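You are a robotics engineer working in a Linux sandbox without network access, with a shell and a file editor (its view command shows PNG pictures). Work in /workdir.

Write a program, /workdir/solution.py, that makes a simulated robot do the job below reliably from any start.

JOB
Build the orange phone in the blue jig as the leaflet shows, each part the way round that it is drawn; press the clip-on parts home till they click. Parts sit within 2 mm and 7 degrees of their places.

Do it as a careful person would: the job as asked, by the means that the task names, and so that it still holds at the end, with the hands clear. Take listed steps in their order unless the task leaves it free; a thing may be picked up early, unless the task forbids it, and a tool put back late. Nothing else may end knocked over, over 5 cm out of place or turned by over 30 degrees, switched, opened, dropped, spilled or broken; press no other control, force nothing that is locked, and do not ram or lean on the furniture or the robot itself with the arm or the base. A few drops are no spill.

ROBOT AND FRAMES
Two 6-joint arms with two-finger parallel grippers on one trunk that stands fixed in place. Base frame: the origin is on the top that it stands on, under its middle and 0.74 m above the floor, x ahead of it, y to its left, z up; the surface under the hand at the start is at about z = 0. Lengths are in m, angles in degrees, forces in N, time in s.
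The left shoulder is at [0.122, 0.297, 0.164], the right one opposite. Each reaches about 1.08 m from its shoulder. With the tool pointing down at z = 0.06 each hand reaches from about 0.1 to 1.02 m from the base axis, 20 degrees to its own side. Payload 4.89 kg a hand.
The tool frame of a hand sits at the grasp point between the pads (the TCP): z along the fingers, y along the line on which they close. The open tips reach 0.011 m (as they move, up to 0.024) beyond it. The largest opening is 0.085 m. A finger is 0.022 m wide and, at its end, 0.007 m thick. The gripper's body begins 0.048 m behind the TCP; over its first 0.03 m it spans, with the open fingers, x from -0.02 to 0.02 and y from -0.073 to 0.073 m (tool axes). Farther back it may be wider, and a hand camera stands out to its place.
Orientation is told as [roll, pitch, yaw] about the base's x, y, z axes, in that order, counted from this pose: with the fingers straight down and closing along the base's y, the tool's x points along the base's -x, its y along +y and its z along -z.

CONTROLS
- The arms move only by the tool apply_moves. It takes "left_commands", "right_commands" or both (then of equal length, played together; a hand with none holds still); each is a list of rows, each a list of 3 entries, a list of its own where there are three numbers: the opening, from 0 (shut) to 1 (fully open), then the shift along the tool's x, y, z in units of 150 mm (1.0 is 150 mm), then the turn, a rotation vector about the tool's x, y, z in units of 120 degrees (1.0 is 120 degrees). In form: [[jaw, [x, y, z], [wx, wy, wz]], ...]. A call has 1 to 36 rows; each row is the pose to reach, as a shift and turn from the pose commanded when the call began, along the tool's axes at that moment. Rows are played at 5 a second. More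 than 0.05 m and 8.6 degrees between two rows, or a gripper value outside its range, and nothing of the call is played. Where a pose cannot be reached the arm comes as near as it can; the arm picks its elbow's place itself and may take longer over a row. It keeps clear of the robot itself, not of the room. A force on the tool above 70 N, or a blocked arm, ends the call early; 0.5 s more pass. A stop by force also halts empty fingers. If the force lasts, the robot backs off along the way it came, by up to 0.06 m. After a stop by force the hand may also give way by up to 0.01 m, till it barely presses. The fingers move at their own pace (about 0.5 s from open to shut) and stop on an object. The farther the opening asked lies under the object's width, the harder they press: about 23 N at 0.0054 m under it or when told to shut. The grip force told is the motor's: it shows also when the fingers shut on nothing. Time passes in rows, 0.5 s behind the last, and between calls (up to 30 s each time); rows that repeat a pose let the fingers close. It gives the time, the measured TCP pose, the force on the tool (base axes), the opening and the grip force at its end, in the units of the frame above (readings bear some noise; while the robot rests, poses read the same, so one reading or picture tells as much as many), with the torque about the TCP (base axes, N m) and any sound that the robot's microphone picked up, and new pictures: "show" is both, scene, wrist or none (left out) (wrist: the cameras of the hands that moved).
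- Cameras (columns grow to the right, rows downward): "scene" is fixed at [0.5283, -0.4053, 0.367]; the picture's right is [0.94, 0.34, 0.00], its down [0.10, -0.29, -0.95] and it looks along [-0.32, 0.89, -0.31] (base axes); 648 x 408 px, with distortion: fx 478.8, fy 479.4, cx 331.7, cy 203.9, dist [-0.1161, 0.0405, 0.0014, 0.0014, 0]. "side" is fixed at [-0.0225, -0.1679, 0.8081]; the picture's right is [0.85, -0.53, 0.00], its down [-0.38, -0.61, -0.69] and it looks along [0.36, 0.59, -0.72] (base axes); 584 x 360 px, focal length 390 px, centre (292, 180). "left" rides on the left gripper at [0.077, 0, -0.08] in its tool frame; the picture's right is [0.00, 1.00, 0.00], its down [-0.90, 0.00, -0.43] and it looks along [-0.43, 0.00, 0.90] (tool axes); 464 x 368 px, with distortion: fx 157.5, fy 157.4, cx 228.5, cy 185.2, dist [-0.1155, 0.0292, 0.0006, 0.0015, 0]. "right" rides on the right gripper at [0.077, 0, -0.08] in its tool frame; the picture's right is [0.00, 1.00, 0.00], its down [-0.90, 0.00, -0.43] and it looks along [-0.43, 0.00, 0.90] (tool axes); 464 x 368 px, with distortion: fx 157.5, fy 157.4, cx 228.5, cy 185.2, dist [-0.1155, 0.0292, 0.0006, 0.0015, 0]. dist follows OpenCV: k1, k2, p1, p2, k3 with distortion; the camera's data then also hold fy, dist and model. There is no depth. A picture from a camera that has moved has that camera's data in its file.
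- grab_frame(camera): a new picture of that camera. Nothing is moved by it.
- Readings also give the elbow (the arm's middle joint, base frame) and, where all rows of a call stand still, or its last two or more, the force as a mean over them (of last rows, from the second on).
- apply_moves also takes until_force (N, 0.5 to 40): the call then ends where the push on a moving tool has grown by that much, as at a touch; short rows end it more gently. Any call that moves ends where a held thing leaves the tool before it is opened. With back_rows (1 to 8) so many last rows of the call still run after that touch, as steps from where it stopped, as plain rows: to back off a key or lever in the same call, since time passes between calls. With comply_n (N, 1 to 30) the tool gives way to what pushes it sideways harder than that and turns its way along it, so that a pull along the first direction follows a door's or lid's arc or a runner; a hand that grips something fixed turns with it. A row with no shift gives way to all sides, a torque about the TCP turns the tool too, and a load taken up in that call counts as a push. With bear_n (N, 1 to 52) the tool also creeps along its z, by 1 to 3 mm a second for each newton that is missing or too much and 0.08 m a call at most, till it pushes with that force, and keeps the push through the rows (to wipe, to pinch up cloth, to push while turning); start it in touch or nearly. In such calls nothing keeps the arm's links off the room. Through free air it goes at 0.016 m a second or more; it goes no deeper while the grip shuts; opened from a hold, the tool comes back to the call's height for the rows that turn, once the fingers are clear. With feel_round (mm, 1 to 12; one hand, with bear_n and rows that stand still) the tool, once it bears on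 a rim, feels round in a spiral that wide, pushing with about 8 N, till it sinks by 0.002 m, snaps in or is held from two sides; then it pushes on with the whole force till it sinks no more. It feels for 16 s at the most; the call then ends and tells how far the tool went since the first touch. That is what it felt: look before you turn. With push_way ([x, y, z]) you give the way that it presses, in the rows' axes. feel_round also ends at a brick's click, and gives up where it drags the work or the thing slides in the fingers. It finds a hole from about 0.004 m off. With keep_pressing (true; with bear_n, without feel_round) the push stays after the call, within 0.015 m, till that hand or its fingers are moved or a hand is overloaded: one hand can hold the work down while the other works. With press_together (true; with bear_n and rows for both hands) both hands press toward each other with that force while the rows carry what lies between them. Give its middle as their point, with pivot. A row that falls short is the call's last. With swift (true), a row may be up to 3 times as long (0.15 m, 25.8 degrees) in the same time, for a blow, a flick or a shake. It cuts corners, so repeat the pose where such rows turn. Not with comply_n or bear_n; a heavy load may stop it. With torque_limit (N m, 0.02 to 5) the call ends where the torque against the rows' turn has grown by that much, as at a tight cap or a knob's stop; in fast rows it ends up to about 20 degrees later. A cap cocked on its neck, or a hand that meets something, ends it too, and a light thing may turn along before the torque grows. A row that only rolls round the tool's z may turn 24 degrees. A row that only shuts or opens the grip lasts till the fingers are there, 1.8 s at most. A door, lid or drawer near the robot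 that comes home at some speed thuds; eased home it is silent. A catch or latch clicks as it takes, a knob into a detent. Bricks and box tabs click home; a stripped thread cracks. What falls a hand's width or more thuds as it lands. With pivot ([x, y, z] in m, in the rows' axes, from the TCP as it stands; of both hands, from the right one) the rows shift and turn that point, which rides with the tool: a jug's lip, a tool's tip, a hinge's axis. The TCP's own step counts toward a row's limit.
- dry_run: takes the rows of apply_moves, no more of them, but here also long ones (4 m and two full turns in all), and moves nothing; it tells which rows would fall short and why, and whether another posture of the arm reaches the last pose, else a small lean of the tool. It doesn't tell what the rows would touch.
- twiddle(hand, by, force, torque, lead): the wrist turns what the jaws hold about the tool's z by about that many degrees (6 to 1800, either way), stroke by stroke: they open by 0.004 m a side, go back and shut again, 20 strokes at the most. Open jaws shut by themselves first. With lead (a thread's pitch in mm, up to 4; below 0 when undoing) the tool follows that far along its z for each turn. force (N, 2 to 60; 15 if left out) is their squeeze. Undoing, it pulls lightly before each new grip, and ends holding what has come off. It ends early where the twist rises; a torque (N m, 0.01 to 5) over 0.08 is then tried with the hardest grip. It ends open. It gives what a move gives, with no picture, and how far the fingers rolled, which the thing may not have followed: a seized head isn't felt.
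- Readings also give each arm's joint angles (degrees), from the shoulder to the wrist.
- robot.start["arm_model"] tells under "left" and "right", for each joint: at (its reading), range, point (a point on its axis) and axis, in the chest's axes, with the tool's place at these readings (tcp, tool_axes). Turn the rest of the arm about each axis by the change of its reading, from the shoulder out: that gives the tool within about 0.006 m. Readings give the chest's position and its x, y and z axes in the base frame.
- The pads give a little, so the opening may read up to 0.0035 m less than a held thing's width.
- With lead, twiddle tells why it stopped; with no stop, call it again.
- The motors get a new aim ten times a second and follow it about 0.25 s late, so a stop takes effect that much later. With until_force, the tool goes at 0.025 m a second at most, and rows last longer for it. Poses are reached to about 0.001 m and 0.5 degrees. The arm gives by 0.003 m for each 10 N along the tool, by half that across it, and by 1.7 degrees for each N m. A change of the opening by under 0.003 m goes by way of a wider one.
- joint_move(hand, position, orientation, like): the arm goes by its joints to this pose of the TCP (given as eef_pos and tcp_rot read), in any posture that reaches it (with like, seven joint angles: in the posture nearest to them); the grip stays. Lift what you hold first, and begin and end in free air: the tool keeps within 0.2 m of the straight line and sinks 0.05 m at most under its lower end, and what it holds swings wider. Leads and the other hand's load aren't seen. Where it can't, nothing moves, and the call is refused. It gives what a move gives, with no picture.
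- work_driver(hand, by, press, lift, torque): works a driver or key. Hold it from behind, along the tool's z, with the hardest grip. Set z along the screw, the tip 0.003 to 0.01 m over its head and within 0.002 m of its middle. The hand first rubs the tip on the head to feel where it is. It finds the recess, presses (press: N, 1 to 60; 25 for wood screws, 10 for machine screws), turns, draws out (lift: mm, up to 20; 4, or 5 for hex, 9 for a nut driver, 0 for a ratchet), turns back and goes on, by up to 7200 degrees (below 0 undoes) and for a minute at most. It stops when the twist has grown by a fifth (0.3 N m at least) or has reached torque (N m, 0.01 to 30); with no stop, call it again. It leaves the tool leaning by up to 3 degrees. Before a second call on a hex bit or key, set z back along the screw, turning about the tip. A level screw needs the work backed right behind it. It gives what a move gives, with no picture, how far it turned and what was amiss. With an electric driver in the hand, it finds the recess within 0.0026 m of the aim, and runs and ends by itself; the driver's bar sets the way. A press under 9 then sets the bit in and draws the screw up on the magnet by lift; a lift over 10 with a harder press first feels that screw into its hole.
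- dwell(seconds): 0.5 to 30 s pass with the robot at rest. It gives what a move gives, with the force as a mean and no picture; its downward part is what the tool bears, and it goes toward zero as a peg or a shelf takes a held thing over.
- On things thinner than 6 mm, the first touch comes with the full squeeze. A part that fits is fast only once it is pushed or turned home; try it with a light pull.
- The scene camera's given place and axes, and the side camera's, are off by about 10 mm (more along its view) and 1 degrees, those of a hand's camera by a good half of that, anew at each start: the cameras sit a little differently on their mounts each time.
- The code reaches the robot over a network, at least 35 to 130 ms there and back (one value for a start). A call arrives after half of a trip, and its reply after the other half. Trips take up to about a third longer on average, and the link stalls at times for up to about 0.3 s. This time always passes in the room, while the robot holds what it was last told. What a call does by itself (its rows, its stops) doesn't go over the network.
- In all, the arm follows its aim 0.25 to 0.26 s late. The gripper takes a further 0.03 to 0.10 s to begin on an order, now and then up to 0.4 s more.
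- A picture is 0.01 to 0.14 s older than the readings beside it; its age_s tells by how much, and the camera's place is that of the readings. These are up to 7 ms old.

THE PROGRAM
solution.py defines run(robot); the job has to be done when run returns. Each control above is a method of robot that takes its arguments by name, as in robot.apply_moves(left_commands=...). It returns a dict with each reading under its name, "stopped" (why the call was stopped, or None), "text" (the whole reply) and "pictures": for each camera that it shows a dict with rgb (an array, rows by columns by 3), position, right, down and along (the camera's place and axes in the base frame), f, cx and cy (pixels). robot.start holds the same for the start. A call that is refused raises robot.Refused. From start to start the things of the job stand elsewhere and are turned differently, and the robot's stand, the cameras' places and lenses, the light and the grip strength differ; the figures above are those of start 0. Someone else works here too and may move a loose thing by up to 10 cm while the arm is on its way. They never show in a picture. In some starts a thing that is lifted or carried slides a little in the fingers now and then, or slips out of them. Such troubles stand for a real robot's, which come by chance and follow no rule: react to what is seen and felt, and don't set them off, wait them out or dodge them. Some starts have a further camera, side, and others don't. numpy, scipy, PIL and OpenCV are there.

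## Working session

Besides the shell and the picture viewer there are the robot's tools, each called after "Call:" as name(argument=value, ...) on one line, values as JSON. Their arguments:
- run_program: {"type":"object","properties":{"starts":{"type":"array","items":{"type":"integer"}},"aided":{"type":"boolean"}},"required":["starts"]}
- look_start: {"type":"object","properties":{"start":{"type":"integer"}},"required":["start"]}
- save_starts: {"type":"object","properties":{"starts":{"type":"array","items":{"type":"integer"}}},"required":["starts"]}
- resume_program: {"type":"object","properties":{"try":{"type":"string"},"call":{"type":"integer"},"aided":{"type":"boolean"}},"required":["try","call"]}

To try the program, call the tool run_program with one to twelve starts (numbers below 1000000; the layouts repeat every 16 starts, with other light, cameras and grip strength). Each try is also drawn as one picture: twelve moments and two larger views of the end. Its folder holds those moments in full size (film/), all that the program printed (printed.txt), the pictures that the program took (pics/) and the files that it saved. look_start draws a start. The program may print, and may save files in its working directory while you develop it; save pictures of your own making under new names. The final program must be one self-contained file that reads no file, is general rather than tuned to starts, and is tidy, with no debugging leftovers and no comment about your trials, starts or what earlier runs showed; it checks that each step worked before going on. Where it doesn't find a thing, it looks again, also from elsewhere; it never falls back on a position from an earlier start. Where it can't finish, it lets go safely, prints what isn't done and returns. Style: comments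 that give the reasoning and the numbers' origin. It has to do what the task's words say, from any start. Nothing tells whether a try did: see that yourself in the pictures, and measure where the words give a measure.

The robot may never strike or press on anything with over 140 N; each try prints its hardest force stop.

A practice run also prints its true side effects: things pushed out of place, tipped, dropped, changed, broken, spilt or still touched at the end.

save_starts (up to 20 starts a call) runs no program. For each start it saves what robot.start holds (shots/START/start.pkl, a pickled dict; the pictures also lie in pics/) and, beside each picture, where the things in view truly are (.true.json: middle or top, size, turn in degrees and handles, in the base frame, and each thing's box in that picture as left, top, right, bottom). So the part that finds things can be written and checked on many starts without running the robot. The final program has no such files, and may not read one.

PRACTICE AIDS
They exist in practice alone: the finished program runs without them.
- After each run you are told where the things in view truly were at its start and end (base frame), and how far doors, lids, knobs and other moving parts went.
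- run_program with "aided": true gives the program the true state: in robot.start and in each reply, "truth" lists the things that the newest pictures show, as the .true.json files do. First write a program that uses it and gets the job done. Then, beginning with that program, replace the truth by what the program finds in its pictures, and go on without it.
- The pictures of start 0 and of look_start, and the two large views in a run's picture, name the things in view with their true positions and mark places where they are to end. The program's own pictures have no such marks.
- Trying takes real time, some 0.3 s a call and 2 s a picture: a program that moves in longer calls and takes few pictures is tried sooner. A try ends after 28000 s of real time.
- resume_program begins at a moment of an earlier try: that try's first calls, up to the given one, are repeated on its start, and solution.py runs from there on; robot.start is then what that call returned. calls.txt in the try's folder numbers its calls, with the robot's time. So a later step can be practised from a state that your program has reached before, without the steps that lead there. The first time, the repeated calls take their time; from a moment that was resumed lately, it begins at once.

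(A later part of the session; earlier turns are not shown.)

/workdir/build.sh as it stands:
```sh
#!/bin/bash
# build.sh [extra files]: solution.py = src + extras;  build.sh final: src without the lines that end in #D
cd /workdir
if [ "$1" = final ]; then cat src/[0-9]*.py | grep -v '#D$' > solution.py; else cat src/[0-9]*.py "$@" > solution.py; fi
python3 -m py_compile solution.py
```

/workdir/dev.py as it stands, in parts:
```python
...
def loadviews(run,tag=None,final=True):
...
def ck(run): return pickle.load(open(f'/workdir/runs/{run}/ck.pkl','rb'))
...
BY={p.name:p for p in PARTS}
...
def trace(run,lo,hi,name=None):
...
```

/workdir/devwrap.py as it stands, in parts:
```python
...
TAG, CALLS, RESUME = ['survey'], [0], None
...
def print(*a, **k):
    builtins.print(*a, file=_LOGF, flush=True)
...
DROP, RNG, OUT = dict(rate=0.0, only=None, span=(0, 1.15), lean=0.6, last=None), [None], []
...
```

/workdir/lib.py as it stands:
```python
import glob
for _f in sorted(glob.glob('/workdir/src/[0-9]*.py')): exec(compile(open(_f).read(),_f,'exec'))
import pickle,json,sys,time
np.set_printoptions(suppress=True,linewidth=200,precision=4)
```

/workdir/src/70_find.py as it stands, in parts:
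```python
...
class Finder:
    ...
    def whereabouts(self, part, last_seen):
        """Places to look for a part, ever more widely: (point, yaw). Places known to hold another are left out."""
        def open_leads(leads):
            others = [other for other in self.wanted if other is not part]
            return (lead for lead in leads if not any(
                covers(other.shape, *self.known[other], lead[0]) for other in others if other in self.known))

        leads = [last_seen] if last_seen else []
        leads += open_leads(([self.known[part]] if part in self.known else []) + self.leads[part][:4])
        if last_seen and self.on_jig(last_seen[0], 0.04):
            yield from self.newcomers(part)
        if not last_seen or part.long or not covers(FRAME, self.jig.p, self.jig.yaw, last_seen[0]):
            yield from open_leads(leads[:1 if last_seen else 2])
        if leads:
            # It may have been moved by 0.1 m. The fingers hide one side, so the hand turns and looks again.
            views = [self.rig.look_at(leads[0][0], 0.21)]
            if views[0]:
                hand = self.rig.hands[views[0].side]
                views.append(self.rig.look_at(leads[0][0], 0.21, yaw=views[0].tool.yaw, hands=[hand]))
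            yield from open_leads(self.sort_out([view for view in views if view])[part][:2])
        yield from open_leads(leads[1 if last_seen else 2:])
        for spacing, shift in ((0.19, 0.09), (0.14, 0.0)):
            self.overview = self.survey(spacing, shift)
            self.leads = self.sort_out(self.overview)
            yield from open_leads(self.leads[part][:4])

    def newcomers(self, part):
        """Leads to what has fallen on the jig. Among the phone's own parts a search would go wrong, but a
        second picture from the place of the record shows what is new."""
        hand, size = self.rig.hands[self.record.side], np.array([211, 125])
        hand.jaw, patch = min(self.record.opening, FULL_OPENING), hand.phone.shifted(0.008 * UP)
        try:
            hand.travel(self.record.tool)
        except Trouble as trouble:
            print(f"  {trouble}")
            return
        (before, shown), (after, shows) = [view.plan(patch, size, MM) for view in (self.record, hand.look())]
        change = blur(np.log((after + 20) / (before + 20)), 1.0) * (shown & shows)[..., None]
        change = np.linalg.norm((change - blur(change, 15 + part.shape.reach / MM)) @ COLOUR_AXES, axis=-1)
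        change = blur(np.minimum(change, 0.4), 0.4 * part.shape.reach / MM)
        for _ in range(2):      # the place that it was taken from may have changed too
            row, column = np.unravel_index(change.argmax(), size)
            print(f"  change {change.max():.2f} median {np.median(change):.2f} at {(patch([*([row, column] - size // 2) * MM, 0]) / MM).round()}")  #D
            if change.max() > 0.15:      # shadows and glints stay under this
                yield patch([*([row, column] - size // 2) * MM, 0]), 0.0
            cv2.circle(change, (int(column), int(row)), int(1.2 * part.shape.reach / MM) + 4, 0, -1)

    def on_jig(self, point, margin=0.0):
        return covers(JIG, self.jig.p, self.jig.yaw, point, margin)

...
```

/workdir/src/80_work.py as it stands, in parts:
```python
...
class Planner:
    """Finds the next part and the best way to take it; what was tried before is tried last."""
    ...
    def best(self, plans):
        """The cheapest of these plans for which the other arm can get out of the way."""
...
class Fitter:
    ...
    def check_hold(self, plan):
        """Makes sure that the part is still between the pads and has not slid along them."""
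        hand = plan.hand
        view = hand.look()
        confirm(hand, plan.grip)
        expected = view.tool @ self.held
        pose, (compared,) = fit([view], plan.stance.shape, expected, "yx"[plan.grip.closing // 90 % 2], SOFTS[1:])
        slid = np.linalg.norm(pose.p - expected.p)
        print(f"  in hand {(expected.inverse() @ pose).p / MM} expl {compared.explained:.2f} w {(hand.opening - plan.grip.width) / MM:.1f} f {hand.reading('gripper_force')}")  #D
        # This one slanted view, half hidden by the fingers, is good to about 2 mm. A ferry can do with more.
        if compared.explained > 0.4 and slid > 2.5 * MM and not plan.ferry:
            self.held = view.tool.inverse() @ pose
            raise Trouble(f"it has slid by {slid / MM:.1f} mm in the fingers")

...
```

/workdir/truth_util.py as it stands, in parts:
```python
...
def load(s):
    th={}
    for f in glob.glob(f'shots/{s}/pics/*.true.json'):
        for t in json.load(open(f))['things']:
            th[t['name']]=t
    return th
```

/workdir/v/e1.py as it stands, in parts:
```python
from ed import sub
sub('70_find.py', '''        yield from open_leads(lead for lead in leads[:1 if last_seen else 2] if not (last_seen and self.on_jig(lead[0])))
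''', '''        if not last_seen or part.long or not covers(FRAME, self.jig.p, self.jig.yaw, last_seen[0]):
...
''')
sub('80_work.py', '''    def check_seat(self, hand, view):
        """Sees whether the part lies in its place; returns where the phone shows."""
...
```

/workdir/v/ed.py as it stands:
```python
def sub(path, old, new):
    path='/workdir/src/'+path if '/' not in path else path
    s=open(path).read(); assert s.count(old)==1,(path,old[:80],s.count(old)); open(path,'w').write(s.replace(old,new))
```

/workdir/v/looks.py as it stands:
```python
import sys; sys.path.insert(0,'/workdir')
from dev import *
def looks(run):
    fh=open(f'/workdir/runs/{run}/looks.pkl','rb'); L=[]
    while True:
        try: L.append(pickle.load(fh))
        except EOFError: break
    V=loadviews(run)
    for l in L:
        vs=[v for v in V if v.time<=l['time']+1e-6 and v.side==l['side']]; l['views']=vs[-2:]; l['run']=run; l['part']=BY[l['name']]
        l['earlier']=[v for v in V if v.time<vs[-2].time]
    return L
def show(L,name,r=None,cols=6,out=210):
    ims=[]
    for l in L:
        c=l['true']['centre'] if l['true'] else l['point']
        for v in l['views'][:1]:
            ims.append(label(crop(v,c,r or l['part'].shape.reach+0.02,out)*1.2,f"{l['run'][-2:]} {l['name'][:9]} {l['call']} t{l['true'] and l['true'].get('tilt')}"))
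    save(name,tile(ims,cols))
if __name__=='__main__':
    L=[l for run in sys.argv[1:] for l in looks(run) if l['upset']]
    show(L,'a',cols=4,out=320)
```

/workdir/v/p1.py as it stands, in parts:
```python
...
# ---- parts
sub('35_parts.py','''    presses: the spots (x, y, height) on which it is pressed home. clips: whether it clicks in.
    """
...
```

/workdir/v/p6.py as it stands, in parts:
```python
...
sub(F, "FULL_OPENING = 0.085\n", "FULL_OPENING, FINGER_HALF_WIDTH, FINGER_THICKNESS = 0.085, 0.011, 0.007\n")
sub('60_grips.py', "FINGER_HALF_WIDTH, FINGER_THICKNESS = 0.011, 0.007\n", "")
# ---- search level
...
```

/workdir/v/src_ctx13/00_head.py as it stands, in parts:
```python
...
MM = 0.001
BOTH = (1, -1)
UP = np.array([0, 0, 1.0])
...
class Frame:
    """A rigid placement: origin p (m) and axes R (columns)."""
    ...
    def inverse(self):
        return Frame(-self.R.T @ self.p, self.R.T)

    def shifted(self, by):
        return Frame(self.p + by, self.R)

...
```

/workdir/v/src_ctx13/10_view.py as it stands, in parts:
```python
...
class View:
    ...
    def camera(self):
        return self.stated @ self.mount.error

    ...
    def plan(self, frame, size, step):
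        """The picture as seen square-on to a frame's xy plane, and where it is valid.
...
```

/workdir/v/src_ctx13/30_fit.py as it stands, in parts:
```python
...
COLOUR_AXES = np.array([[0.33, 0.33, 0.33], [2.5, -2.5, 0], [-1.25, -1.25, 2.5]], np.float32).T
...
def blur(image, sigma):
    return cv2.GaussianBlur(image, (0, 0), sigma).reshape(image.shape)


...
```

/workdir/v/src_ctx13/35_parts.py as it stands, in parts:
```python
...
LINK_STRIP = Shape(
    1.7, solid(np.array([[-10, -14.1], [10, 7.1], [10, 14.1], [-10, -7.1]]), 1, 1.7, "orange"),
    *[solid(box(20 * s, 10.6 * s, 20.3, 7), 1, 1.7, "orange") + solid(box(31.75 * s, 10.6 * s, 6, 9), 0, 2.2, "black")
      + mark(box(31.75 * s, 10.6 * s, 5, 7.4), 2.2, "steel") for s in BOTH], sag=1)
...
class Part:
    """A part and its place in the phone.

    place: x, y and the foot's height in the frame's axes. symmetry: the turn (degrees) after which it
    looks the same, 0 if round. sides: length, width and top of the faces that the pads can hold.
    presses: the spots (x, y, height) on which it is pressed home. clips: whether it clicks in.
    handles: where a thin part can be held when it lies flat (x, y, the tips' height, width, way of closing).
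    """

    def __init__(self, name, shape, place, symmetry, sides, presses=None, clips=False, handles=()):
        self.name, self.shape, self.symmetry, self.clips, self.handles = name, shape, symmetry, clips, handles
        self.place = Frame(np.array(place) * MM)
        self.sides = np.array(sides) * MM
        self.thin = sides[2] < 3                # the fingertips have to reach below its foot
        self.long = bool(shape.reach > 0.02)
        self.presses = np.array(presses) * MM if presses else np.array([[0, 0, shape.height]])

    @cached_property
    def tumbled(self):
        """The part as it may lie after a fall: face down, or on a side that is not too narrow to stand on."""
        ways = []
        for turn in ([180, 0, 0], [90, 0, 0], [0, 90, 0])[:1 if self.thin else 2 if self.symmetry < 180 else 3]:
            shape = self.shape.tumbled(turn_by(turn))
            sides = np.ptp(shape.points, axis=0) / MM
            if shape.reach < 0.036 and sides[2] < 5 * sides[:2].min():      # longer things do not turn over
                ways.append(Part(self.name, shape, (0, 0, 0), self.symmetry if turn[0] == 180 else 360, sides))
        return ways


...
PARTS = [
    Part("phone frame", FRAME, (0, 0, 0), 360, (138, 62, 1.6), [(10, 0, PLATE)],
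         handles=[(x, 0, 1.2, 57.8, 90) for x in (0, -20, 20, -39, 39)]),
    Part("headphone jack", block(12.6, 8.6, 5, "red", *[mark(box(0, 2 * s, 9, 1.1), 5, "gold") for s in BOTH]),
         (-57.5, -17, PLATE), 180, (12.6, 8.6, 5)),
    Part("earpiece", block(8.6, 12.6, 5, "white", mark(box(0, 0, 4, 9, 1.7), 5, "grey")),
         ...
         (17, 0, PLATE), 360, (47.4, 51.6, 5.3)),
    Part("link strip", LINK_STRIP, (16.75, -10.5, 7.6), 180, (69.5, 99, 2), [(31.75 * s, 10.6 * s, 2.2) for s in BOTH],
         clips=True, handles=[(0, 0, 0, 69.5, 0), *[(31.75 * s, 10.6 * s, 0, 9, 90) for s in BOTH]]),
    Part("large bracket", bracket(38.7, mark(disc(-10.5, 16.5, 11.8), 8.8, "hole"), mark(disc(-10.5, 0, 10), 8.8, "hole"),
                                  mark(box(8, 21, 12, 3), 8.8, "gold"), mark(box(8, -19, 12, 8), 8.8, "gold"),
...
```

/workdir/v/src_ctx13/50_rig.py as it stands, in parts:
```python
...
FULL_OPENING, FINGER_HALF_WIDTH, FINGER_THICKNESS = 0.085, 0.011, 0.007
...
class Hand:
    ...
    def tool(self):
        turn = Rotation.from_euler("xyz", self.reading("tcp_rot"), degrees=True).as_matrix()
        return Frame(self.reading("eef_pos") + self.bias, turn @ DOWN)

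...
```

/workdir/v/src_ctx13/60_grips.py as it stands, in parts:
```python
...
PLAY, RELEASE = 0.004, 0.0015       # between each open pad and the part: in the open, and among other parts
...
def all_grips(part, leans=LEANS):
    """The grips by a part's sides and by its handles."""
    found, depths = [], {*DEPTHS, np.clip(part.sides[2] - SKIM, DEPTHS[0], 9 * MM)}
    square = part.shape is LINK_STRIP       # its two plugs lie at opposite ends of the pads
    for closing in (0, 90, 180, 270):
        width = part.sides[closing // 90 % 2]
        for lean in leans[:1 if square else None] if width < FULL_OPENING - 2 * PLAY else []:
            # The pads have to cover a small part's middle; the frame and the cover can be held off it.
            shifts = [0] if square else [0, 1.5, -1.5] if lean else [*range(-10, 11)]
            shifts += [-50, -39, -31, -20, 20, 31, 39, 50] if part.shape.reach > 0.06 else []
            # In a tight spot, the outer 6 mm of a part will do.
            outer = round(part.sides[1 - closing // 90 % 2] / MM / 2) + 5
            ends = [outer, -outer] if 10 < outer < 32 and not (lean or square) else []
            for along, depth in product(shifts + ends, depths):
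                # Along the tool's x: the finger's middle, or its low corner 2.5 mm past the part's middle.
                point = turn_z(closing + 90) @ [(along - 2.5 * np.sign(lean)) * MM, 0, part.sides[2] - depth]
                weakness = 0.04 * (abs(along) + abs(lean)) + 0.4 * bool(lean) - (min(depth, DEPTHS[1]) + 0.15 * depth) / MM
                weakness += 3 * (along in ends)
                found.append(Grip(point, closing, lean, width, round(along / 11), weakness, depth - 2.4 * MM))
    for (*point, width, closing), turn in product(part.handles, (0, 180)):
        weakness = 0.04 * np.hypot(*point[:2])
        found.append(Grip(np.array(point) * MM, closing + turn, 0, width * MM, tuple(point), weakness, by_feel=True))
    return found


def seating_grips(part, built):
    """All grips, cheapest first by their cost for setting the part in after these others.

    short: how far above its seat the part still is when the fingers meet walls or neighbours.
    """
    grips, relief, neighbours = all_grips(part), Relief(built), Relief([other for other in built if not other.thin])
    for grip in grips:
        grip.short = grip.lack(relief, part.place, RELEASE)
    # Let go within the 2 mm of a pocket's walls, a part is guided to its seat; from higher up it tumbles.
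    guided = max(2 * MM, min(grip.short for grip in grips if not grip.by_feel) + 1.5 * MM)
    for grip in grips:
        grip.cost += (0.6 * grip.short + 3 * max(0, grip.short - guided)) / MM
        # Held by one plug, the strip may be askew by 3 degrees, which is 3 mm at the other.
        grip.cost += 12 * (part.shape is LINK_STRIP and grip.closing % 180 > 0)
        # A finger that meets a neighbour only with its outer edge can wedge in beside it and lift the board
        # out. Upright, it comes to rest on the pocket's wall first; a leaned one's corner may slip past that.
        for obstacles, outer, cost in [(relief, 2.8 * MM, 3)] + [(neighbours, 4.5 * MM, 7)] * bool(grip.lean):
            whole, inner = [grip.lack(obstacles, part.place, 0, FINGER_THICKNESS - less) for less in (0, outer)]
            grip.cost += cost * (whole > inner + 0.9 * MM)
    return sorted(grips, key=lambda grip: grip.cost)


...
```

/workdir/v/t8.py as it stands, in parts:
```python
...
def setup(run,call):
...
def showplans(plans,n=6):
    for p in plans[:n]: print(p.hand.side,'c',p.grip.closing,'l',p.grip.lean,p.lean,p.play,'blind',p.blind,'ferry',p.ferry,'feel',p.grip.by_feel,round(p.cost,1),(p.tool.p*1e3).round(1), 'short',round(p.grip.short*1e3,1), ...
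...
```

View /workdir/v/a.png

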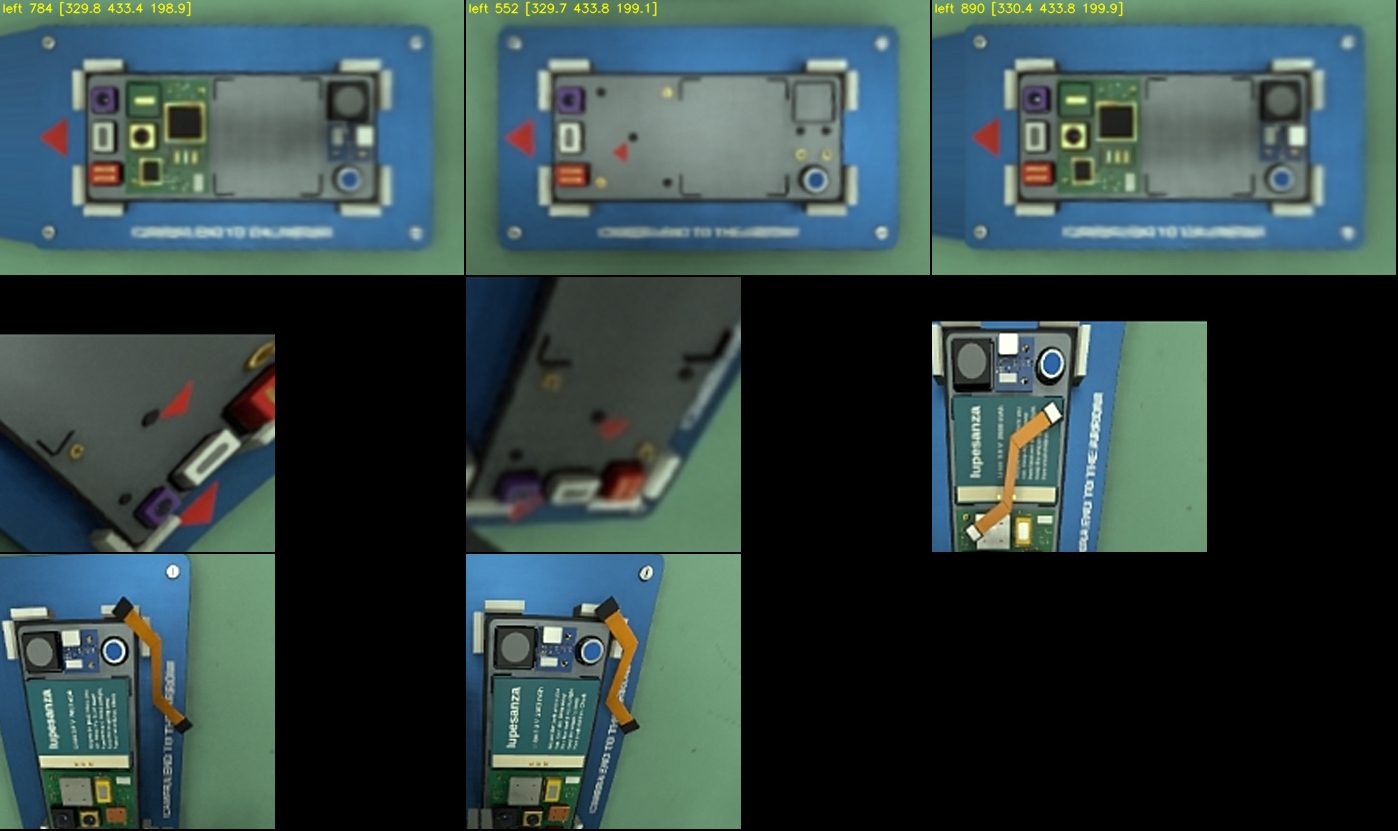

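```bash
cd /workdir && cat runs/03[01]_*/log.txt runs/04[257]_*/log.txt | grep -E "^  [a-z ]+: .*(held thing|lost on the way|has slid)" | sed 's/:.*//' | sort | uniq -c | sort -rn; ls runs | sed 's/_.*//' | uniq -c | tail -22 | tr '\n' ' '
cat > v/nc.py <<'EOF'
from looks import *
import glob, os
S=[]
for d in sorted(glob.glob('/workdir/runs/0[34]*')):
    run=os.path.basename(d)
    try:
        if 'change ' not in open(d+'/log.txt').read(): continue
        V=loadviews(run); st=ck(run).get('jig'); L=looks(run)
    except Exception as e: continue
    if not st: continue
    for i,v in enumerate(V):
        if 'newcomers' not in v.by[:2]: continue
        rec=[w for w in V[:i] if w.side==v.side and ('tick_off' in w.by or 'calibrate' in w.by)]
        nxt=[l for l in L if l['time']>v.time and l['name']==v.tag and l['true']]
        if not rec or np.linalg.norm(rec[-1].camera.p-v.camera.p)>0.005: continue
        ph=Frame(*st['hands'][v.side]['phone']); patch=ph.shifted(0.008*UP); size=np.array([211,125])
        t=ph.inverse()(nxt[0]['true']['centre']) if nxt else None
        S.append(dict(run=run,name=v.tag,time=v.time,before=rec[-1].plan(patch,size,MM),after=v.plan(patch,size,MM),t=t))
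pickle.dump(S,open('/workdir/v/nc.pkl','wb')); print(len(S))
EOF
cd v && python3 nc.py
```

```text
      5   copper shield
      5   battery
      4   link strip
      2   phone frame
      1   main camera
      1   headphone jack
      1   earpiece
      1   camera cover
      1   back cover
      2 026      10 027       1 028       1 029       8 030      12 031       1 032       1 033       1 034       1 035       2 036       4 037       2 038      12 039       1 040       1 041      12 042       1 043       1 044      12 045       1 046      12 047 101
```

```bash
cd /workdir && grep -E "^  (link strip|battery|copper shield): .*(held thing|lost on the way|has slid)" runs/03[01]_*/log.txt runs/04[257]_*/log.txt | cut -c1-130
cat > v/nc2.py <<'EOF'
from looks import *
S=pickle.load(open('/workdir/v/nc.pkl','rb')); size=np.array([211,125])
def old(s,part):
    (before,shown),(after,shows)=s['before'],s['after']
    change = blur(np.log((after + 20) / (before + 20)), 1.0) * (shown & shows)[..., None]
    change = np.linalg.norm((change - blur(change, 15 + part.shape.reach / MM)) @ COLOUR_AXES, axis=-1)
    return blur(np.minimum(change, 0.4), 0.4 * part.shape.reach / MM)
def new(s,part,k=3,sg=1.0):
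    (before,shown),(after,shows)=s['before'],s['after']
    before,after=[blur(np.log(im+20),sg)@COLOUR_AXES.astype(np.float32) for im in (before,after)]
    ok=(shown&shows)[...,None]
    after=after-blur((after-before)*ok,15+part.shape.reach/MM)
    near=np.ones((k,k),np.uint8)
    change=np.linalg.norm((after-np.clip(after,cv2.erode(before,near),cv2.dilate(before,near)))*ok,axis=-1)
    return blur(np.minimum(change, 0.4), 0.4 * part.shape.reach / MM)
for name,f in (('old',old),('k3',new),('k5',lambda s,p:new(s,p,5)),('k3s.7',lambda s,p:new(s,p,3,.7))):
    pos=[];neg=[];miss=[]
    for s in S:
        part=BY[s['name']]; c=f(s,part); rc=np.array(np.unravel_index(c.argmax(),size))-size//2
        t=s['t']; inside=t is not None and abs(t[0])<0.1 and abs(t[1])<0.058
        if inside:
            if np.linalg.norm(rc*MM-t[:2])<0.004+0.7*part.shape.reach: pos.append(c.max())
            else: miss.append((s['run'][:3]+s['run'][9:],s['name'][:8],round(c.max(),2),round(c[tuple((t[:2]/MM+size//2).astype(int))],2)))
        elif t is not None and (abs(t[0])>0.1+part.shape.reach or abs(t[1])>0.06+part.shape.reach): neg.append(c.max())
    print(name,'pos',len(pos),np.sort(pos)[:8].round(2),'neg',len(neg),np.sort(neg)[::-1][:12].round(2),'miss',[(a,b,float(c),float(d)) for a,b,c,d in miss])
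EOF
cd v && python3 nc2.py
```

```text
runs/031_start51/log.txt:  battery: the left arm was stopped on its way: stopped in row 17 (left hand): the held thing left the to
runs/031_start51/log.txt:  link strip: the left arm was stopped on its way: stopped in row 9 (left hand): the held thing left the 
runs/031_start63/log.txt:  link strip: the left arm was stopped on its way: stopped in row 8 (left hand): the held thing left the 
runs/042_start85/log.txt:  battery: the left arm was stopped on its way: stopped in row 12 (left hand): the held thing left the to
runs/042_start87/log.txt:  copper shield: the left arm was stopped on its way: stopped in row 4 (left hand): the held thing left t
runs/042_start91/log.txt:  copper shield: it has slid by 3.1 mm in the fingers
runs/042_start92/log.txt:  copper shield: it has slid by 3.1 mm in the fingers
runs/045_start100/log.txt:  battery: the left arm was stopped on its way: stopped in row 10 (left hand): the held thing left the t
runs/045_start102/log.txt:  copper shield: the right arm was stopped on its way: stopped in row 10 (right hand): the held thing le
runs/045_start102/log.txt:  copper shield: it is lost on the way up
runs/045_start97/log.txt:  battery: the left arm was stopped on its way: stopped in row 12 (left hand): the held thing left the to
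runs/045_start97/log.txt:  battery: it is lost on the way up
runs/047_start113/log.txt:  link strip: the left arm was stopped on its way: stopped in row 13 (left hand): the held thing left th
runs/047_start113/log.txt:  link strip: the left arm was stopped on its way: stopped in row 22 (left hand): the held thing left th
old pos 27 [0.17 0.18 0.22 0.33 0.38 0.39 0.39 0.39] neg 44 [0.4  0.38 0.35 0.34 0.32 0.3  0.26 0.26 0.25 0.24 0.24 0.24] miss [('03981', 'vibratio', 0.3799999952316284, 0.18000000715255737)]
k3 pos 27 [0.11 0.12 0.16 0.28 0.36 0.37 0.37 0.37] neg 44 [0.4  0.36 0.34 0.28 0.26 0.15 0.15 0.15 0.14 0.14 0.14 0.13] miss [('03981', 'vibratio', 0.3499999940395355, 0.17000000178813934)]
k5 pos 27 [0.1  0.11 0.14 0.24 0.35 0.35 0.35 0.35] neg 44 [0.4  0.34 0.34 0.23 0.21 0.14 0.09 0.08 0.08 0.08 0.08 0.08] miss [('03981', 'vibratio', 0.33000001311302185, 0.14000000059604645)]
k3s.7 pos 27 [0.11 0.11 0.15 0.28 0.36 0.37 0.37 0.37] neg 44 [0.4  0.36 0.34 0.27 0.25 0.15 0.15 0.14 0.14 0.14 0.13 0.13] miss [('03981', 'vibratio', 0.3499999940395355, 0.17000000178813934)]
```

```bash
cd /workdir && cd v && cat > e2.py <<'EOF'
from ed import sub
sub('70_find.py', '''        if last_seen and self.on_jig(last_seen[0], 0.04):
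''', '''        if self.astray and last_seen and self.on_jig(last_seen[0], 0.04):
''')
sub('70_find.py', '''        change = blur(np.log((after + 20) / (before + 20)), 1.0) * (shown & shows)[..., None]
        change = np.linalg.norm((change - blur(change, 15 + part.shape.reach / MM)) @ COLOUR_AXES, axis=-1)
        change = blur(np.minimum(change, 0.4), 0.4 * part.shape.reach / MM)
''', '''        before, after = [blur(np.log(image + 20), 1.0) @ COLOUR_AXES for image in (before, after)]
        valid, near = (shown & shows)[..., None], np.ones((5, 5), np.uint8)
        after -= blur((after - before) * valid, 15 + part.shape.reach / MM)      # the light may have changed
        # The two pictures differ in sharpness and by a shift, so what the record shows within 2 mm is not new.
        change = np.linalg.norm((after - np.clip(after, cv2.erode(before, near), cv2.dilate(before, near))) * valid, axis=-1)
        change = blur(np.minimum(change, 0.4), 0.4 * part.shape.reach / MM)
''')
sub('70_find.py', "change.max() > 0.15:", "change.max() > 0.09:")
EOF
python3 e2.py; cd ..; grep -n "COLOUR_AXES =" -A2 src/*.py; grep -n "def blur" -A4 src/*.py
for r in runs/0[34]*; do awk -v r=$(basename $r) '/^== battery/{f=1} /^== link strip/{f=0} f&&/link strip:.*(held thing|lost|inject)|INJECT link/{g=1} f&&g&&/T lies/{print r, $0; g=0}' $r/log.txt 2>/dev/null; done | cut -c1-150; cat runs/0[34]*/log.txt | awk '/INJECT [a-z]|held thing left|lost on the way up/{g=1} g&&/T lies/{for(i=1;i<=NF;i++) if($i=="tilt") print int(($(i+1)+22)/45)*45; g=0}' | sort -n | uniq -c
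```

```text
src/30_fit.py:16:COLOUR_AXES = np.array([[0.33, 0.33, 0.33], [2.5, -2.5, 0], [-1.25, -1.25, 2.5]], np.float32).T
src/30_fit.py-17-
src/30_fit.py-18-
src/30_fit.py:105:def blur(image, sigma):
src/30_fit.py-106-    return cv2.GaussianBlur(image, (0, 0), sigma).reshape(image.shape)
src/30_fit.py-107-
src/30_fit.py-108-
src/30_fit.py-109-class Comparison:
038_start66       T lies [356.  80.   7.] yaw -34.0 tilt 180 z [0.006, 0.009] asked [330. -83.] jig [-145.   26.] call 1615
038_start67       T lies [253. -45.   1.] yaw 90.0 tilt 0 z [0.0, 0.003] asked [267. -67.] jig [-20. -77.] call 1871
039_start73       T lies [344.  36.   8.] yaw -161.0 tilt 14 z [0.0, 0.015] asked [345.  36.] jig [-101.   13.] call 657
039_start76       T lies [396. 140.   7.] yaw -91.0 tilt 1 z [0.004, 0.009] asked [391. 131.] jig [-205.   66.] call 675
039_start77       T lies [328. 201.  26.] yaw -90.0 tilt 0 z [0.025, 0.028] asked [321. 217.] jig [-16.  -2.] call 706
047_start113       T lies [328.  79.  27.] yaw 37.0 tilt 1 z [0.025, 0.029] asked [334.  97.] jig [ 7. -2.] call 633
047_start113       T lies [290.  42.  17.] yaw 135.0 tilt 155 z [0.008, 0.026] asked [289.  32.] jig [ 44. -39.] call 658
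     77 0
      2 45
      4 90
      1 135
      6 180
```

```bash
cd /workdir && for r in 031_start51 031_start63 038_start66; do echo "#### $r"; awk '/^== battery/{f=1} f' runs/$r/log.txt | grep -v "^  *\(hover\|lift\|in hand\|press \)" | cut -c1-170 | head -14; done
```

```text
#### 031_start51
== battery: call 634 t 1136 cpu 72
battery: in place
  left seen [404.9 127.9  11.2] 81.7 tilt 0.0 agreed 0.59
  grip c0 l0 d 3.6 short 4.9 cost -1.1 ferry False left: w 0.5 f 17.0 [-0.07 -0.26  0.12]
      T in hand [0.3 1.2 2. ] yaw 0 tilt 2
   >> 661 stopped in row 9 (left hand): the held thing left the tool; the commanded pose is now the measured one
  link strip: the left arm was stopped on its way: stopped in row 9 (left hand): the held thing left the tool; the commanded pose is now the measured one
  the fingers stand 67.7 mm apart instead of 69.5
  right seen None None
  right seen [347.9  35.1   5.6] 16.2 tilt 12.8 agreed 0.69
  link strip: no hand can take it from where it lies
  right seen [347.8  34.7   5.5] 16.6 tilt 15.9 agreed 0.77
  link strip: no hand can take it from where it lies
  right seen [347.8  34.7   5.3] 16.7 tilt 15.5 agreed 0.77
#### 031_start63
== battery: call 656 t 1014 cpu 65
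battery: in place
  left seen [441.  117.7  11. ] 97.9 tilt 0.0 agreed 0.55
  grip c0 l0 d 3.6 short 4.9 cost -1.1 ferry False left: w 0.7 f 20.3 [-0.26 -0.24  0.25]
      T in hand [0.7 1.2 2.5] yaw -0 tilt 1
   >> 675 stopped in row 8 (left hand): the held thing left the tool; the commanded pose is now the measured one
  link strip: the left arm was stopped on its way: stopped in row 8 (left hand): the held thing left the tool; the commanded pose is now the measured one
  the fingers stand 63.9 mm apart instead of 69.5
  left seen [402.9  47.2  -0.8] 171.7 tilt 0.0 agreed 0.67
  link strip: no hand can take it from where it lies
  left seen [403.   47.2  -0.8] 171.7 tilt 0.0 agreed 0.75
  link strip: no hand can take it from where it lies
  left seen [402.9  47.3  -0.8] 171.8 tilt 0.0 agreed 0.67
  link strip: no hand can take it from where it lies
#### 038_start66
== battery: call 1587 t 2397 cpu 189
battery: in place
      T lies [376. 107.  13.] yaw -79.0 tilt 0 z [0.012, 0.014] asked [376. 109.] jig [-172.   46.] call 1592
  right seen [0: [376.1 107.4  12. ] 101 tilt 0.0 0.56 0.69]
  grip s0 c180 l0>0 feel False play 4.0 tips -1.6 up 0.0 short 4.9 cost -1.1 ferry False right: w 0.5 f 27.3 [-0.04  0.14  0.3 ]
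      T in hand [ 0.6 -0.2  1.2] yaw 0 tilt 2
  INJECT link strip at [365.  70.  53.] call 1604
  link strip: injected slip
  the fingers stand 64.7 mm apart instead of 69.5
  change 0.34 median 0.11 at [330. -83.  23.]
      T lies [356.  80.   7.] yaw -34.0 tilt 180 z [0.006, 0.009] asked [330. -83.] jig [-145.   26.] call 1615
  left seen
      T lies [356.  80.   7.] yaw -34.0 tilt 180 z [0.006, 0.009] asked [364.  70.] jig [-145.   26.] call 1619
  left seen
```

```bash
cd /workdir && cd v && cat > e3.py <<'EOF'
from ed import sub
sub('35_parts.py', '''    handles: where a thin part can be held when it lies flat (x, y, the tips' height, width, way of closing).
    """

    def __init__(self, name, shape, place, symmetry, sides, presses=None, clips=False, handles=()):
        self.name, self.shape, self.symmetry, self.clips, self.handles = name, shape, symmetry, clips, handles
        self.place = Frame(np.array(place) * MM)
''', '''    handles: where a thin part can be held when it lies flat (x, y, the tips' height, width, way of closing).
    skew: the way of closing (degrees) for a part that is held by two opposite corners instead of its sides.
    """

    def __init__(self, name, shape, place, symmetry, sides, presses=None, clips=False, handles=(), skew=0):
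        self.name, self.shape, self.symmetry, self.clips, self.handles = name, shape, symmetry, clips, handles
        self.place, self.skew = Frame(np.array(place) * MM), skew
''')
sub('35_parts.py', '''    Part("link strip", LINK_STRIP, (16.75, -10.5, 7.6), 180, (69.5, 99, 2), [(31.75 * s, 10.6 * s, 2.2) for s in BOTH],
         clips=True, handles=[(0, 0, 0, 69.5, 0), *[(31.75 * s, 10.6 * s, 0, 9, 90) for s in BOTH]]),
''', '''    # The strip's ends do not face each other, so a squeeze on them would twist it out of the fingers.
    Part("link strip", LINK_STRIP, (16.75, -10.5, 7.6), 180, (75.8, 99, 2), [(31.75 * s, 10.6 * s, 2.2) for s in BOTH],
         clips=True, handles=[(0, 0, 0, 75.8, 23.5), *[(31.75 * s, 10.6 * s, 0, 9, 90) for s in BOTH]], skew=23.5),
''')
sub('60_grips.py', '''    square = part.shape is LINK_STRIP       # its two plugs lie at opposite ends of the pads
    for closing in (0, 90, 180, 270):
        width = part.sides[closing // 90 % 2]
        for lean in leans[:1 if square else None] if width < FULL_OPENING - 2 * PLAY else []:
            # The pads have to cover a small part's middle; the frame and the cover can be held off it.
            shifts = [0] if square else [0, 1.5, -1.5] if lean else [*range(-10, 11)]
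            shifts += [-50, -39, -31, -20, 20, 31, 39, 50] if part.shape.reach > 0.06 else []
            # In a tight spot, the outer 6 mm of a part will do.
            outer = round(part.sides[1 - closing // 90 % 2] / MM / 2) + 5
            ends = [outer, -outer] if 10 < outer < 32 and not (lean or square) else []
''', '''    for quarter in range(4):
        closing, width = 90 * quarter + part.skew, part.sides[quarter % 2]
        for lean in leans if width < FULL_OPENING - 2 * PLAY else []:
            # The pads have to cover a small part's middle; the frame and the cover can be held off it.
            shifts = [0, 1.5, -1.5] if lean else [0, 4, -4] if part.skew else [*range(-10, 11)]
            shifts += [-50, -39, -31, -20, 20, 31, 39, 50] if part.shape.reach > 0.06 else []
            # In a tight spot, the outer 6 mm of a part will do.
            outer = round(part.sides[1 - quarter % 2] / MM / 2) + 5
            ends = [outer, -outer] if 10 < outer < 32 and not lean else []
''')
sub('60_grips.py', '''                weakness += 3 * (along in ends)
''', '''                weakness += 3 * (along in ends) + 3 * bool(lean and part.skew)      # a leaned pad only just covers a corner
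''')
sub('60_grips.py', "12 * (part.shape is LINK_STRIP and grip.closing % 180 > 0)", "12 * (part.shape is LINK_STRIP and grip.closing % 180 == 90)")
sub('80_work.py', '"yx"[plan.grip.closing // 90 % 2]', '"yx"[round(plan.grip.closing / 90) % 2]')
EOF
python3 e3.py && cat > a4.py <<'EOF'
from t8 import *
part=BY['link strip']; built=PARTS[:PARTS.index(part)]
for g in seating_grips(part,built)[:14]: print(g.closing,g.lean,g.by_feel,round(g.short*1e3,1),round(g.cost,1),(g.tool.p*1e3).round(1),round(g.tips[:,2].min()*1e3,1))
seen_l=set()
for run in sorted(glob.glob('/workdir/runs/04[57]_*')):
    run=run.split('/')[-1]; lay=int(run[9:])%16
    L=[l for l in looks(run) if l['name']=='link strip']
    if not L or lay in seen_l: continue
    seen_l.add(lay)
    l,f,hand,seen=setup(run,L[0]['call']); P=Planner(f)
    plans=sorted([p for h in P.hands for p in P.plans(h,seen)],key=lambda p:p.cost); print(run,lay,end=' '); showplans([P.best(plans)],1)
EOF
python3 a4.py | grep -v " seen"
```

```text
23.5 0 False 3.3 -2.1 [ 0.   0.  12.4] -1.6
203.5 0 False 3.3 -2.1 [ 0.   0.  12.4] -1.6
23.5 0 False 3.3 -1.9 [ 1.6 -3.7 12.4] -1.6
203.5 0 False 3.3 -1.9 [ 1.6 -3.7 12.4] -1.6
23.5 0 False 2.5 -1.7 [ 0.   0.  13.2] -0.8
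203.5 0 False 2.5 -1.7 [ 0.   0.  13.2] -0.8
23.5 0 False 2.5 -1.6 [ 1.6 -3.7 13.2] -0.8
203.5 0 False 2.5 -1.6 [ 1.6 -3.7 13.2] -0.8
23.5 0 True 1.7 1.0 [ 0.  0. 14.] 0.0
203.5 0 True 1.7 1.0 [ 0.  0. 14.] 0.0
23.5 12 False 2.8 1.5 [-2.7  6.3 14.4] -1.6
203.5 -12 False 2.8 1.5 [-2.7  6.3 14.4] -1.6
23.5 -12 False 3.3 1.7 [ 2.1 -4.9 14.4] -1.6
203.5 12 False 3.3 1.7 [ 2.1 -4.9 14.4] -1.6
045_start100 4 left c 203.5 l 0 0 0.004 blind False ferry False feel False -1.9 [404.  302.   23.6] short 3.3 True
045_start101 5 left c 23.5 l 0 0 0.004 blind False ferry False feel False -2.0 [402.7 311.4  23.7] short 3.3 True
045_start102 6 left c 203.5 l 0 0 0.004 blind False ferry False feel False -2.0 [409.  243.7  23.5] short 3.3 True
045_start103 7 left c 203.5 l 0 0 0.004 blind False ferry False feel False -1.9 [401.8 582.4  23.4] short 3.3 True
045_start104 8 right c 203.5 l 0 0 0.004 blind False ferry False feel False -2.0 [444.1 137.3  24. ] short 3.3 True
045_start105 9 right c 23.5 l 0 0 0.004 blind False ferry False feel False -2.0 [375.8 171.6  24. ] short 3.3 True
045_start94 14 left c 23.5 l 0 0 0.004 blind False ferry False feel False -2.0 [328.2 582.3  23. ] short 3.3 True
045_start95 15 left c 23.5 l 0 0 0.004 blind False ferry False feel False -2.0 [442.4 116.7  23.9] short 3.3 True
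045_start96 0 left c 203.5 l 0 0 0.004 blind False ferry False feel False -2.0 [392.7 676.1  23.8] short 3.3 True
045_start97 1 left c 23.5 l 0 0 0.004 blind False ferry False feel False -1.9 [458.2 260.3  23.5] short 3.3 True
045_start98 2 right c 23.5 l 0 0 0.004 blind False ferry False feel False -2.0 [376.4 106.6  23.8] short 3.3 True
045_start99 3 right c 203.5 l 0 0 0.004 blind False ferry False feel False -2.0 [405.8 127.8  24.2] short 3.3 True
047_start106 10 left c 203.5 l 0 0 0.004 blind False ferry False feel False -1.9 [457.8 233.1  23.8] short 3.3 True
047_start107 11 left c 23.5 l 0 0 0.004 blind False ferry False feel False -1.9 [418.4 189.9  24. ] short 3.3 True
047_start108 12 right c 203.5 l 0 0 0.004 blind False ferry False feel False -2.0 [403.4 169.5  24.1] short 3.3 True
047_start109 13 left c 23.5 l 0 0 0.004 blind False ferry False feel False -2.0 [388.2 411.2  22.3] short 3.3 True
```

```bash
cd /workdir && cat > x_res.py <<'EOF'
import os
_s = os.getcwd().split('start')[-1].split('_')[0]
RESUME, DROP['last'] = (f'047_start{_s}', 'battery'), 'link strip'
EOF
./build.sh devwrap.py x_res.py; python3 -c "
from dev import *
for s in (113,114): print(ck(f'047_start{s}')['battery']['calls'])"
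```

```text
604
623
```

Call:
resume_program(try="047_start114", call=623, aided=true)

```text
start 114: the program ran to its end; ended at 1072 s after 39 calls; force stops 0; side effects: none; picture: runs/048_start114/film.png
truly, at the start (base frame, m): phone frame middle [0.168, 0.226, 0.017], turned -82.0 degrees; earpiece middle [0.183, -0.318, 0.016], turned -96.0 degrees; selfie camera middle [0.306, -0.327, 0.016], turned -95.0 degrees; headphone jack middle [0.121, -0.313, 0.016], turned -95.0 degrees; loudspeaker middle [0.126, -0.251, 0.016], turned -90.0 degrees; vibration motor middle [0.249, -0.261, 0.015], turned -93.0 degrees; green main board middle [0.185, 0.1, 0.015], turned -81.0 degrees; blue port board middle [0.286, 0.069, 0.015], turned -86.0 degrees; teal battery middle [0.256, 0.277, 0.016], turned -78.0 degrees; fingerprint reader middle [0.245, -0.322, 0.015], turned -97.0 degrees; main camera middle [0.13, -0.189, 0.016], turned -96.0 degrees; wide camera middle [0.316, -0.203, 0.016], turned -93.0 degrees; square shield middle [0.192, -0.194, 0.015], turned -97.0 degrees; copper shield middle [0.311, -0.265, 0.015], turned -98.0 degrees; card reader middle [0.437, -0.356, 0.002], turned -113.0 degrees; orange link strip middle [0.376, 0.107, 0.013], turned -79.0 degrees
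truly, at the end (base frame, m): phone frame middle [0.33, -0.065, 0.02], turned -90.0 degrees; earpiece middle [0.33, -0.006, 0.022], turned -90.0 degrees; selfie camera middle [0.347, -0.006, 0.022], turned -90.0 degrees; headphone jack middle [0.313, -0.007, 0.022], turned -90.0 degrees; loudspeaker middle [0.347, -0.119, 0.022], turned -90.0 degrees; vibration motor middle [0.311, -0.119, 0.022], turned -94.0 degrees; green main board middle [0.33, -0.035, 0.023], turned -90.0 degrees; blue port board middle [0.327, -0.119, 0.023], turned -90.0 degrees; teal battery middle [0.33, -0.082, 0.022], turned -90.0 degrees; fingerprint reader middle [0.245, -0.322, 0.015], turned -97.0 degrees; main camera middle [0.347, -0.025, 0.025], turned -90.0 degrees; wide camera middle [0.33, -0.025, 0.025], turned -90.0 degrees; square shield middle [0.336, -0.043, 0.024], turned -90.0 degrees; copper shield middle [0.314, -0.028, 0.024], turned -91.0 degrees; card reader middle [0.32, -0.044, 0.024], turned -91.0 degrees; orange link strip middle [0.32, -0.082, 0.025], turned -90.0 degrees
Traceback (most recent call last):
  File "solution.py", line 2410, in run
    while finder.wanted and (hand := Fitter(finder).fit_in()): finder.tick_off(hand)
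                                     ~~~~~~~~~~~~~~~~~~~~~^^
  File "solution.py", line 2397, in _fit_in2
    if self.part.name == DROP['last']: raise Trouble('enough')
                                       ^^^^^^^^^^^^^^^^^^^^^^^
<run_path>.Trouble: enough
```

```bash
cd /workdir && cut -c1-200 runs/048_start114/log.txt | head -16; python3 -c "
from dev import *
trace('048_start114',630,650,'link strip')
" | cut -c1-150
```

```text
      T lies [376. 107.  13.] yaw -79.0 tilt 0 z [0.012, 0.014] asked [376. 109.] jig [-171.   46.] call 627
  right seen [0: [376.7 107.2  12. ] 101 tilt 0.0 0.53 0.64]
  hover [-0.18  0.06  0.  ] expl 0.58
  grip s0 c23.5 l0>0 feel False play 4.0 tips -1.6 up 0.0 short 3.3 cost -2.0 ferry False right: w 0.1 f 18.9 [ 0.27 -0.14  0.45]
  lift [-0.16 -0.02  0.04]
  in hand [-0.    0.03  0.  ] expl 0.56 w 0.1 f 18.5
      T in hand [ 1.  -0.9  1.1] yaw 0 tilt 1
  in hand [-0.   0.1 -0. ] expl 0.39 w 0.1 f 18.6
      T in hand [ 0.4 -0.7  0.7] yaw 0 tilt 1
  down [0.04 0.37 3.45] [-0.32  0.06  1.71] []
  placed [0.07 0.19] -0.4 expl 0.79; phone [-0.29  0.02] 0.13 []
      T placed [-0.8  0.5 -1.6] yaw 0 tilt 0
  press 5N: -0.34 []
  press 10N: -0.54 [1]
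  press 4N: -0.34 [1]
  press 9N: -0.64 [1]
630 r 7 {} t1026.4 [376.3 106.6  79.9] w0.0 f21.4 [-0.3 -0.1  0.1] rel [ 0.1 -0.5 66.9] yaw -114 tilt 0 
631 r 3 {} t1027.6 [377.4 106.1  43.3] w0.0 f22.3 [-0.1 -0.2  0.4] rel [-0.6 -1.5 30.3] yaw -113 tilt 0 
632 r 1 {'show': 'wrist'} t1029.0 [377.  106.2  43.2] w84.3 f0.0 [-0.1 -0.7 -0.5] rel [-0.3 -1.2 30.2] yaw -113 tilt 0 
633 r 2 {'until_force': 5} t1030.3 [377.5 106.9  25.6] w84.3 f0.0 [ 0.9  0.1 -0.5] rel [-1.2 -0.9 12.6] yaw -113 tilt 0 
634 r 1 {} t1031.1 [377.3 106.8  25.5] w84.3 f0.1 [ 0.7 -0.1  0.2] rel [-0.9 -0.9 12.5] yaw -113 tilt 0 
635 r 1 {} t1031.9 [376.4 106.8  24.8] w84.3 f0.0 [-0.4  0.9  0.2] rel [-0.2 -0.4 11.8] yaw -113 tilt 0 
636 r 2 {} t1033.2 [376.6 106.8  25.3] w75.9 f18.9 [-0.1  0.2  0.6] rel [-0.4 -0.5 12.3] yaw -113 tilt 1 
637 r 5 {} t1034.7 [376.8 106.6  28.4] w75.9 f18.0 [-0.7  0.5  0.7] rel [-0.4 -0.8 11.4] yaw -113 tilt 1 
638 r 3 {} t1036.0 [376.3 106.6  47.9] w75.9 f19.2 [ 0.4 -0.3  0. ] rel [-0.6  0.3 11.9] yaw -113 tilt 1 
639 r 1 {'show': 'wrist'} t1036.8 [376.5 106.7  47.8] w75.9 f18.5 [1.2 0.2 0. ] rel [-0.8  0.3 11.8] yaw -113 tilt 1 
640 r 1 {} t1037.6 [376.4 106.2  51.6] w75.9 f18.3 [0.2 0.4 0.2] rel [-0.4 -0.  11.6] yaw -113 tilt 1 
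641 r 11 {} t1040.4 [317.7 -81.2  54.5] w75.9 f18.8 [-0.4  0.3  0.2] rel [-0.6 -0.5 12.5] yaw -113 tilt 1 
642 r 1 {'show': 'wrist'} t1041.2 [317.5 -81.1  54.2] w75.9 f18.6 [-0.2  0.1 -0.6] rel [-0.5 -0.3 12.2] yaw -113 tilt 1 
643 r 2 {'until_force': 5} t1042.3 [318.6 -80.9  43. ] w75.9 f18.9 [ 0.4  0.9 -0.3] rel [-0.6 -0.1 12. ] yaw -113 tilt 1 
644 r 1 {} t1043.1 [318.6 -80.9  42.9] w75.9 f19.0 [-0.4  0.5 -0.4] rel [-0.6 -0.1 11.9] yaw -113 tilt 1 
645 r 1 {} t1043.9 [319.6 -81.8  42.7] w75.9 f18.6 [-1.1  0.1  0.3] rel [-0.7 -0.1 11.7] yaw -113 tilt 1 
646 r 14 {'bear_n': 2} t1047.3 [319.6 -81.1  39.9] w75.9 f19.1 [-0.9  1.3  2.7] rel [ 0.4  0.  11.9] yaw -113 tilt 1 
647 r 1 {} t1048.6 [319.8 -81.2  39.1] w79.1 f0.1 [0.  0.4 0.6] rel [ 0.2 -0.1 13.1] yaw -114 tilt 0 
648 r 3 {} t1049.8 [319.3 -81.6  57.7] w79.1 f0.0 [-0.4 -0.3  0.4] rel [ 0.8 -0.4 31.7] yaw -114 tilt 0 
649 r 4 {} t1051.2 [ 242.  -114.8   86.4] w79.1 f0.1 [-0.4 -0.2 -0.2] rel [85.   0.3 60.4] yaw -114 tilt 0 
650 r 1 {'show': 'wrist'} t1052.0 [ 242.3 -114.6   86.4] w79.1 f0.1 [0.7 0.6 0.3] rel [84.9  0.3 60.1] yaw -114 tilt 0 
```

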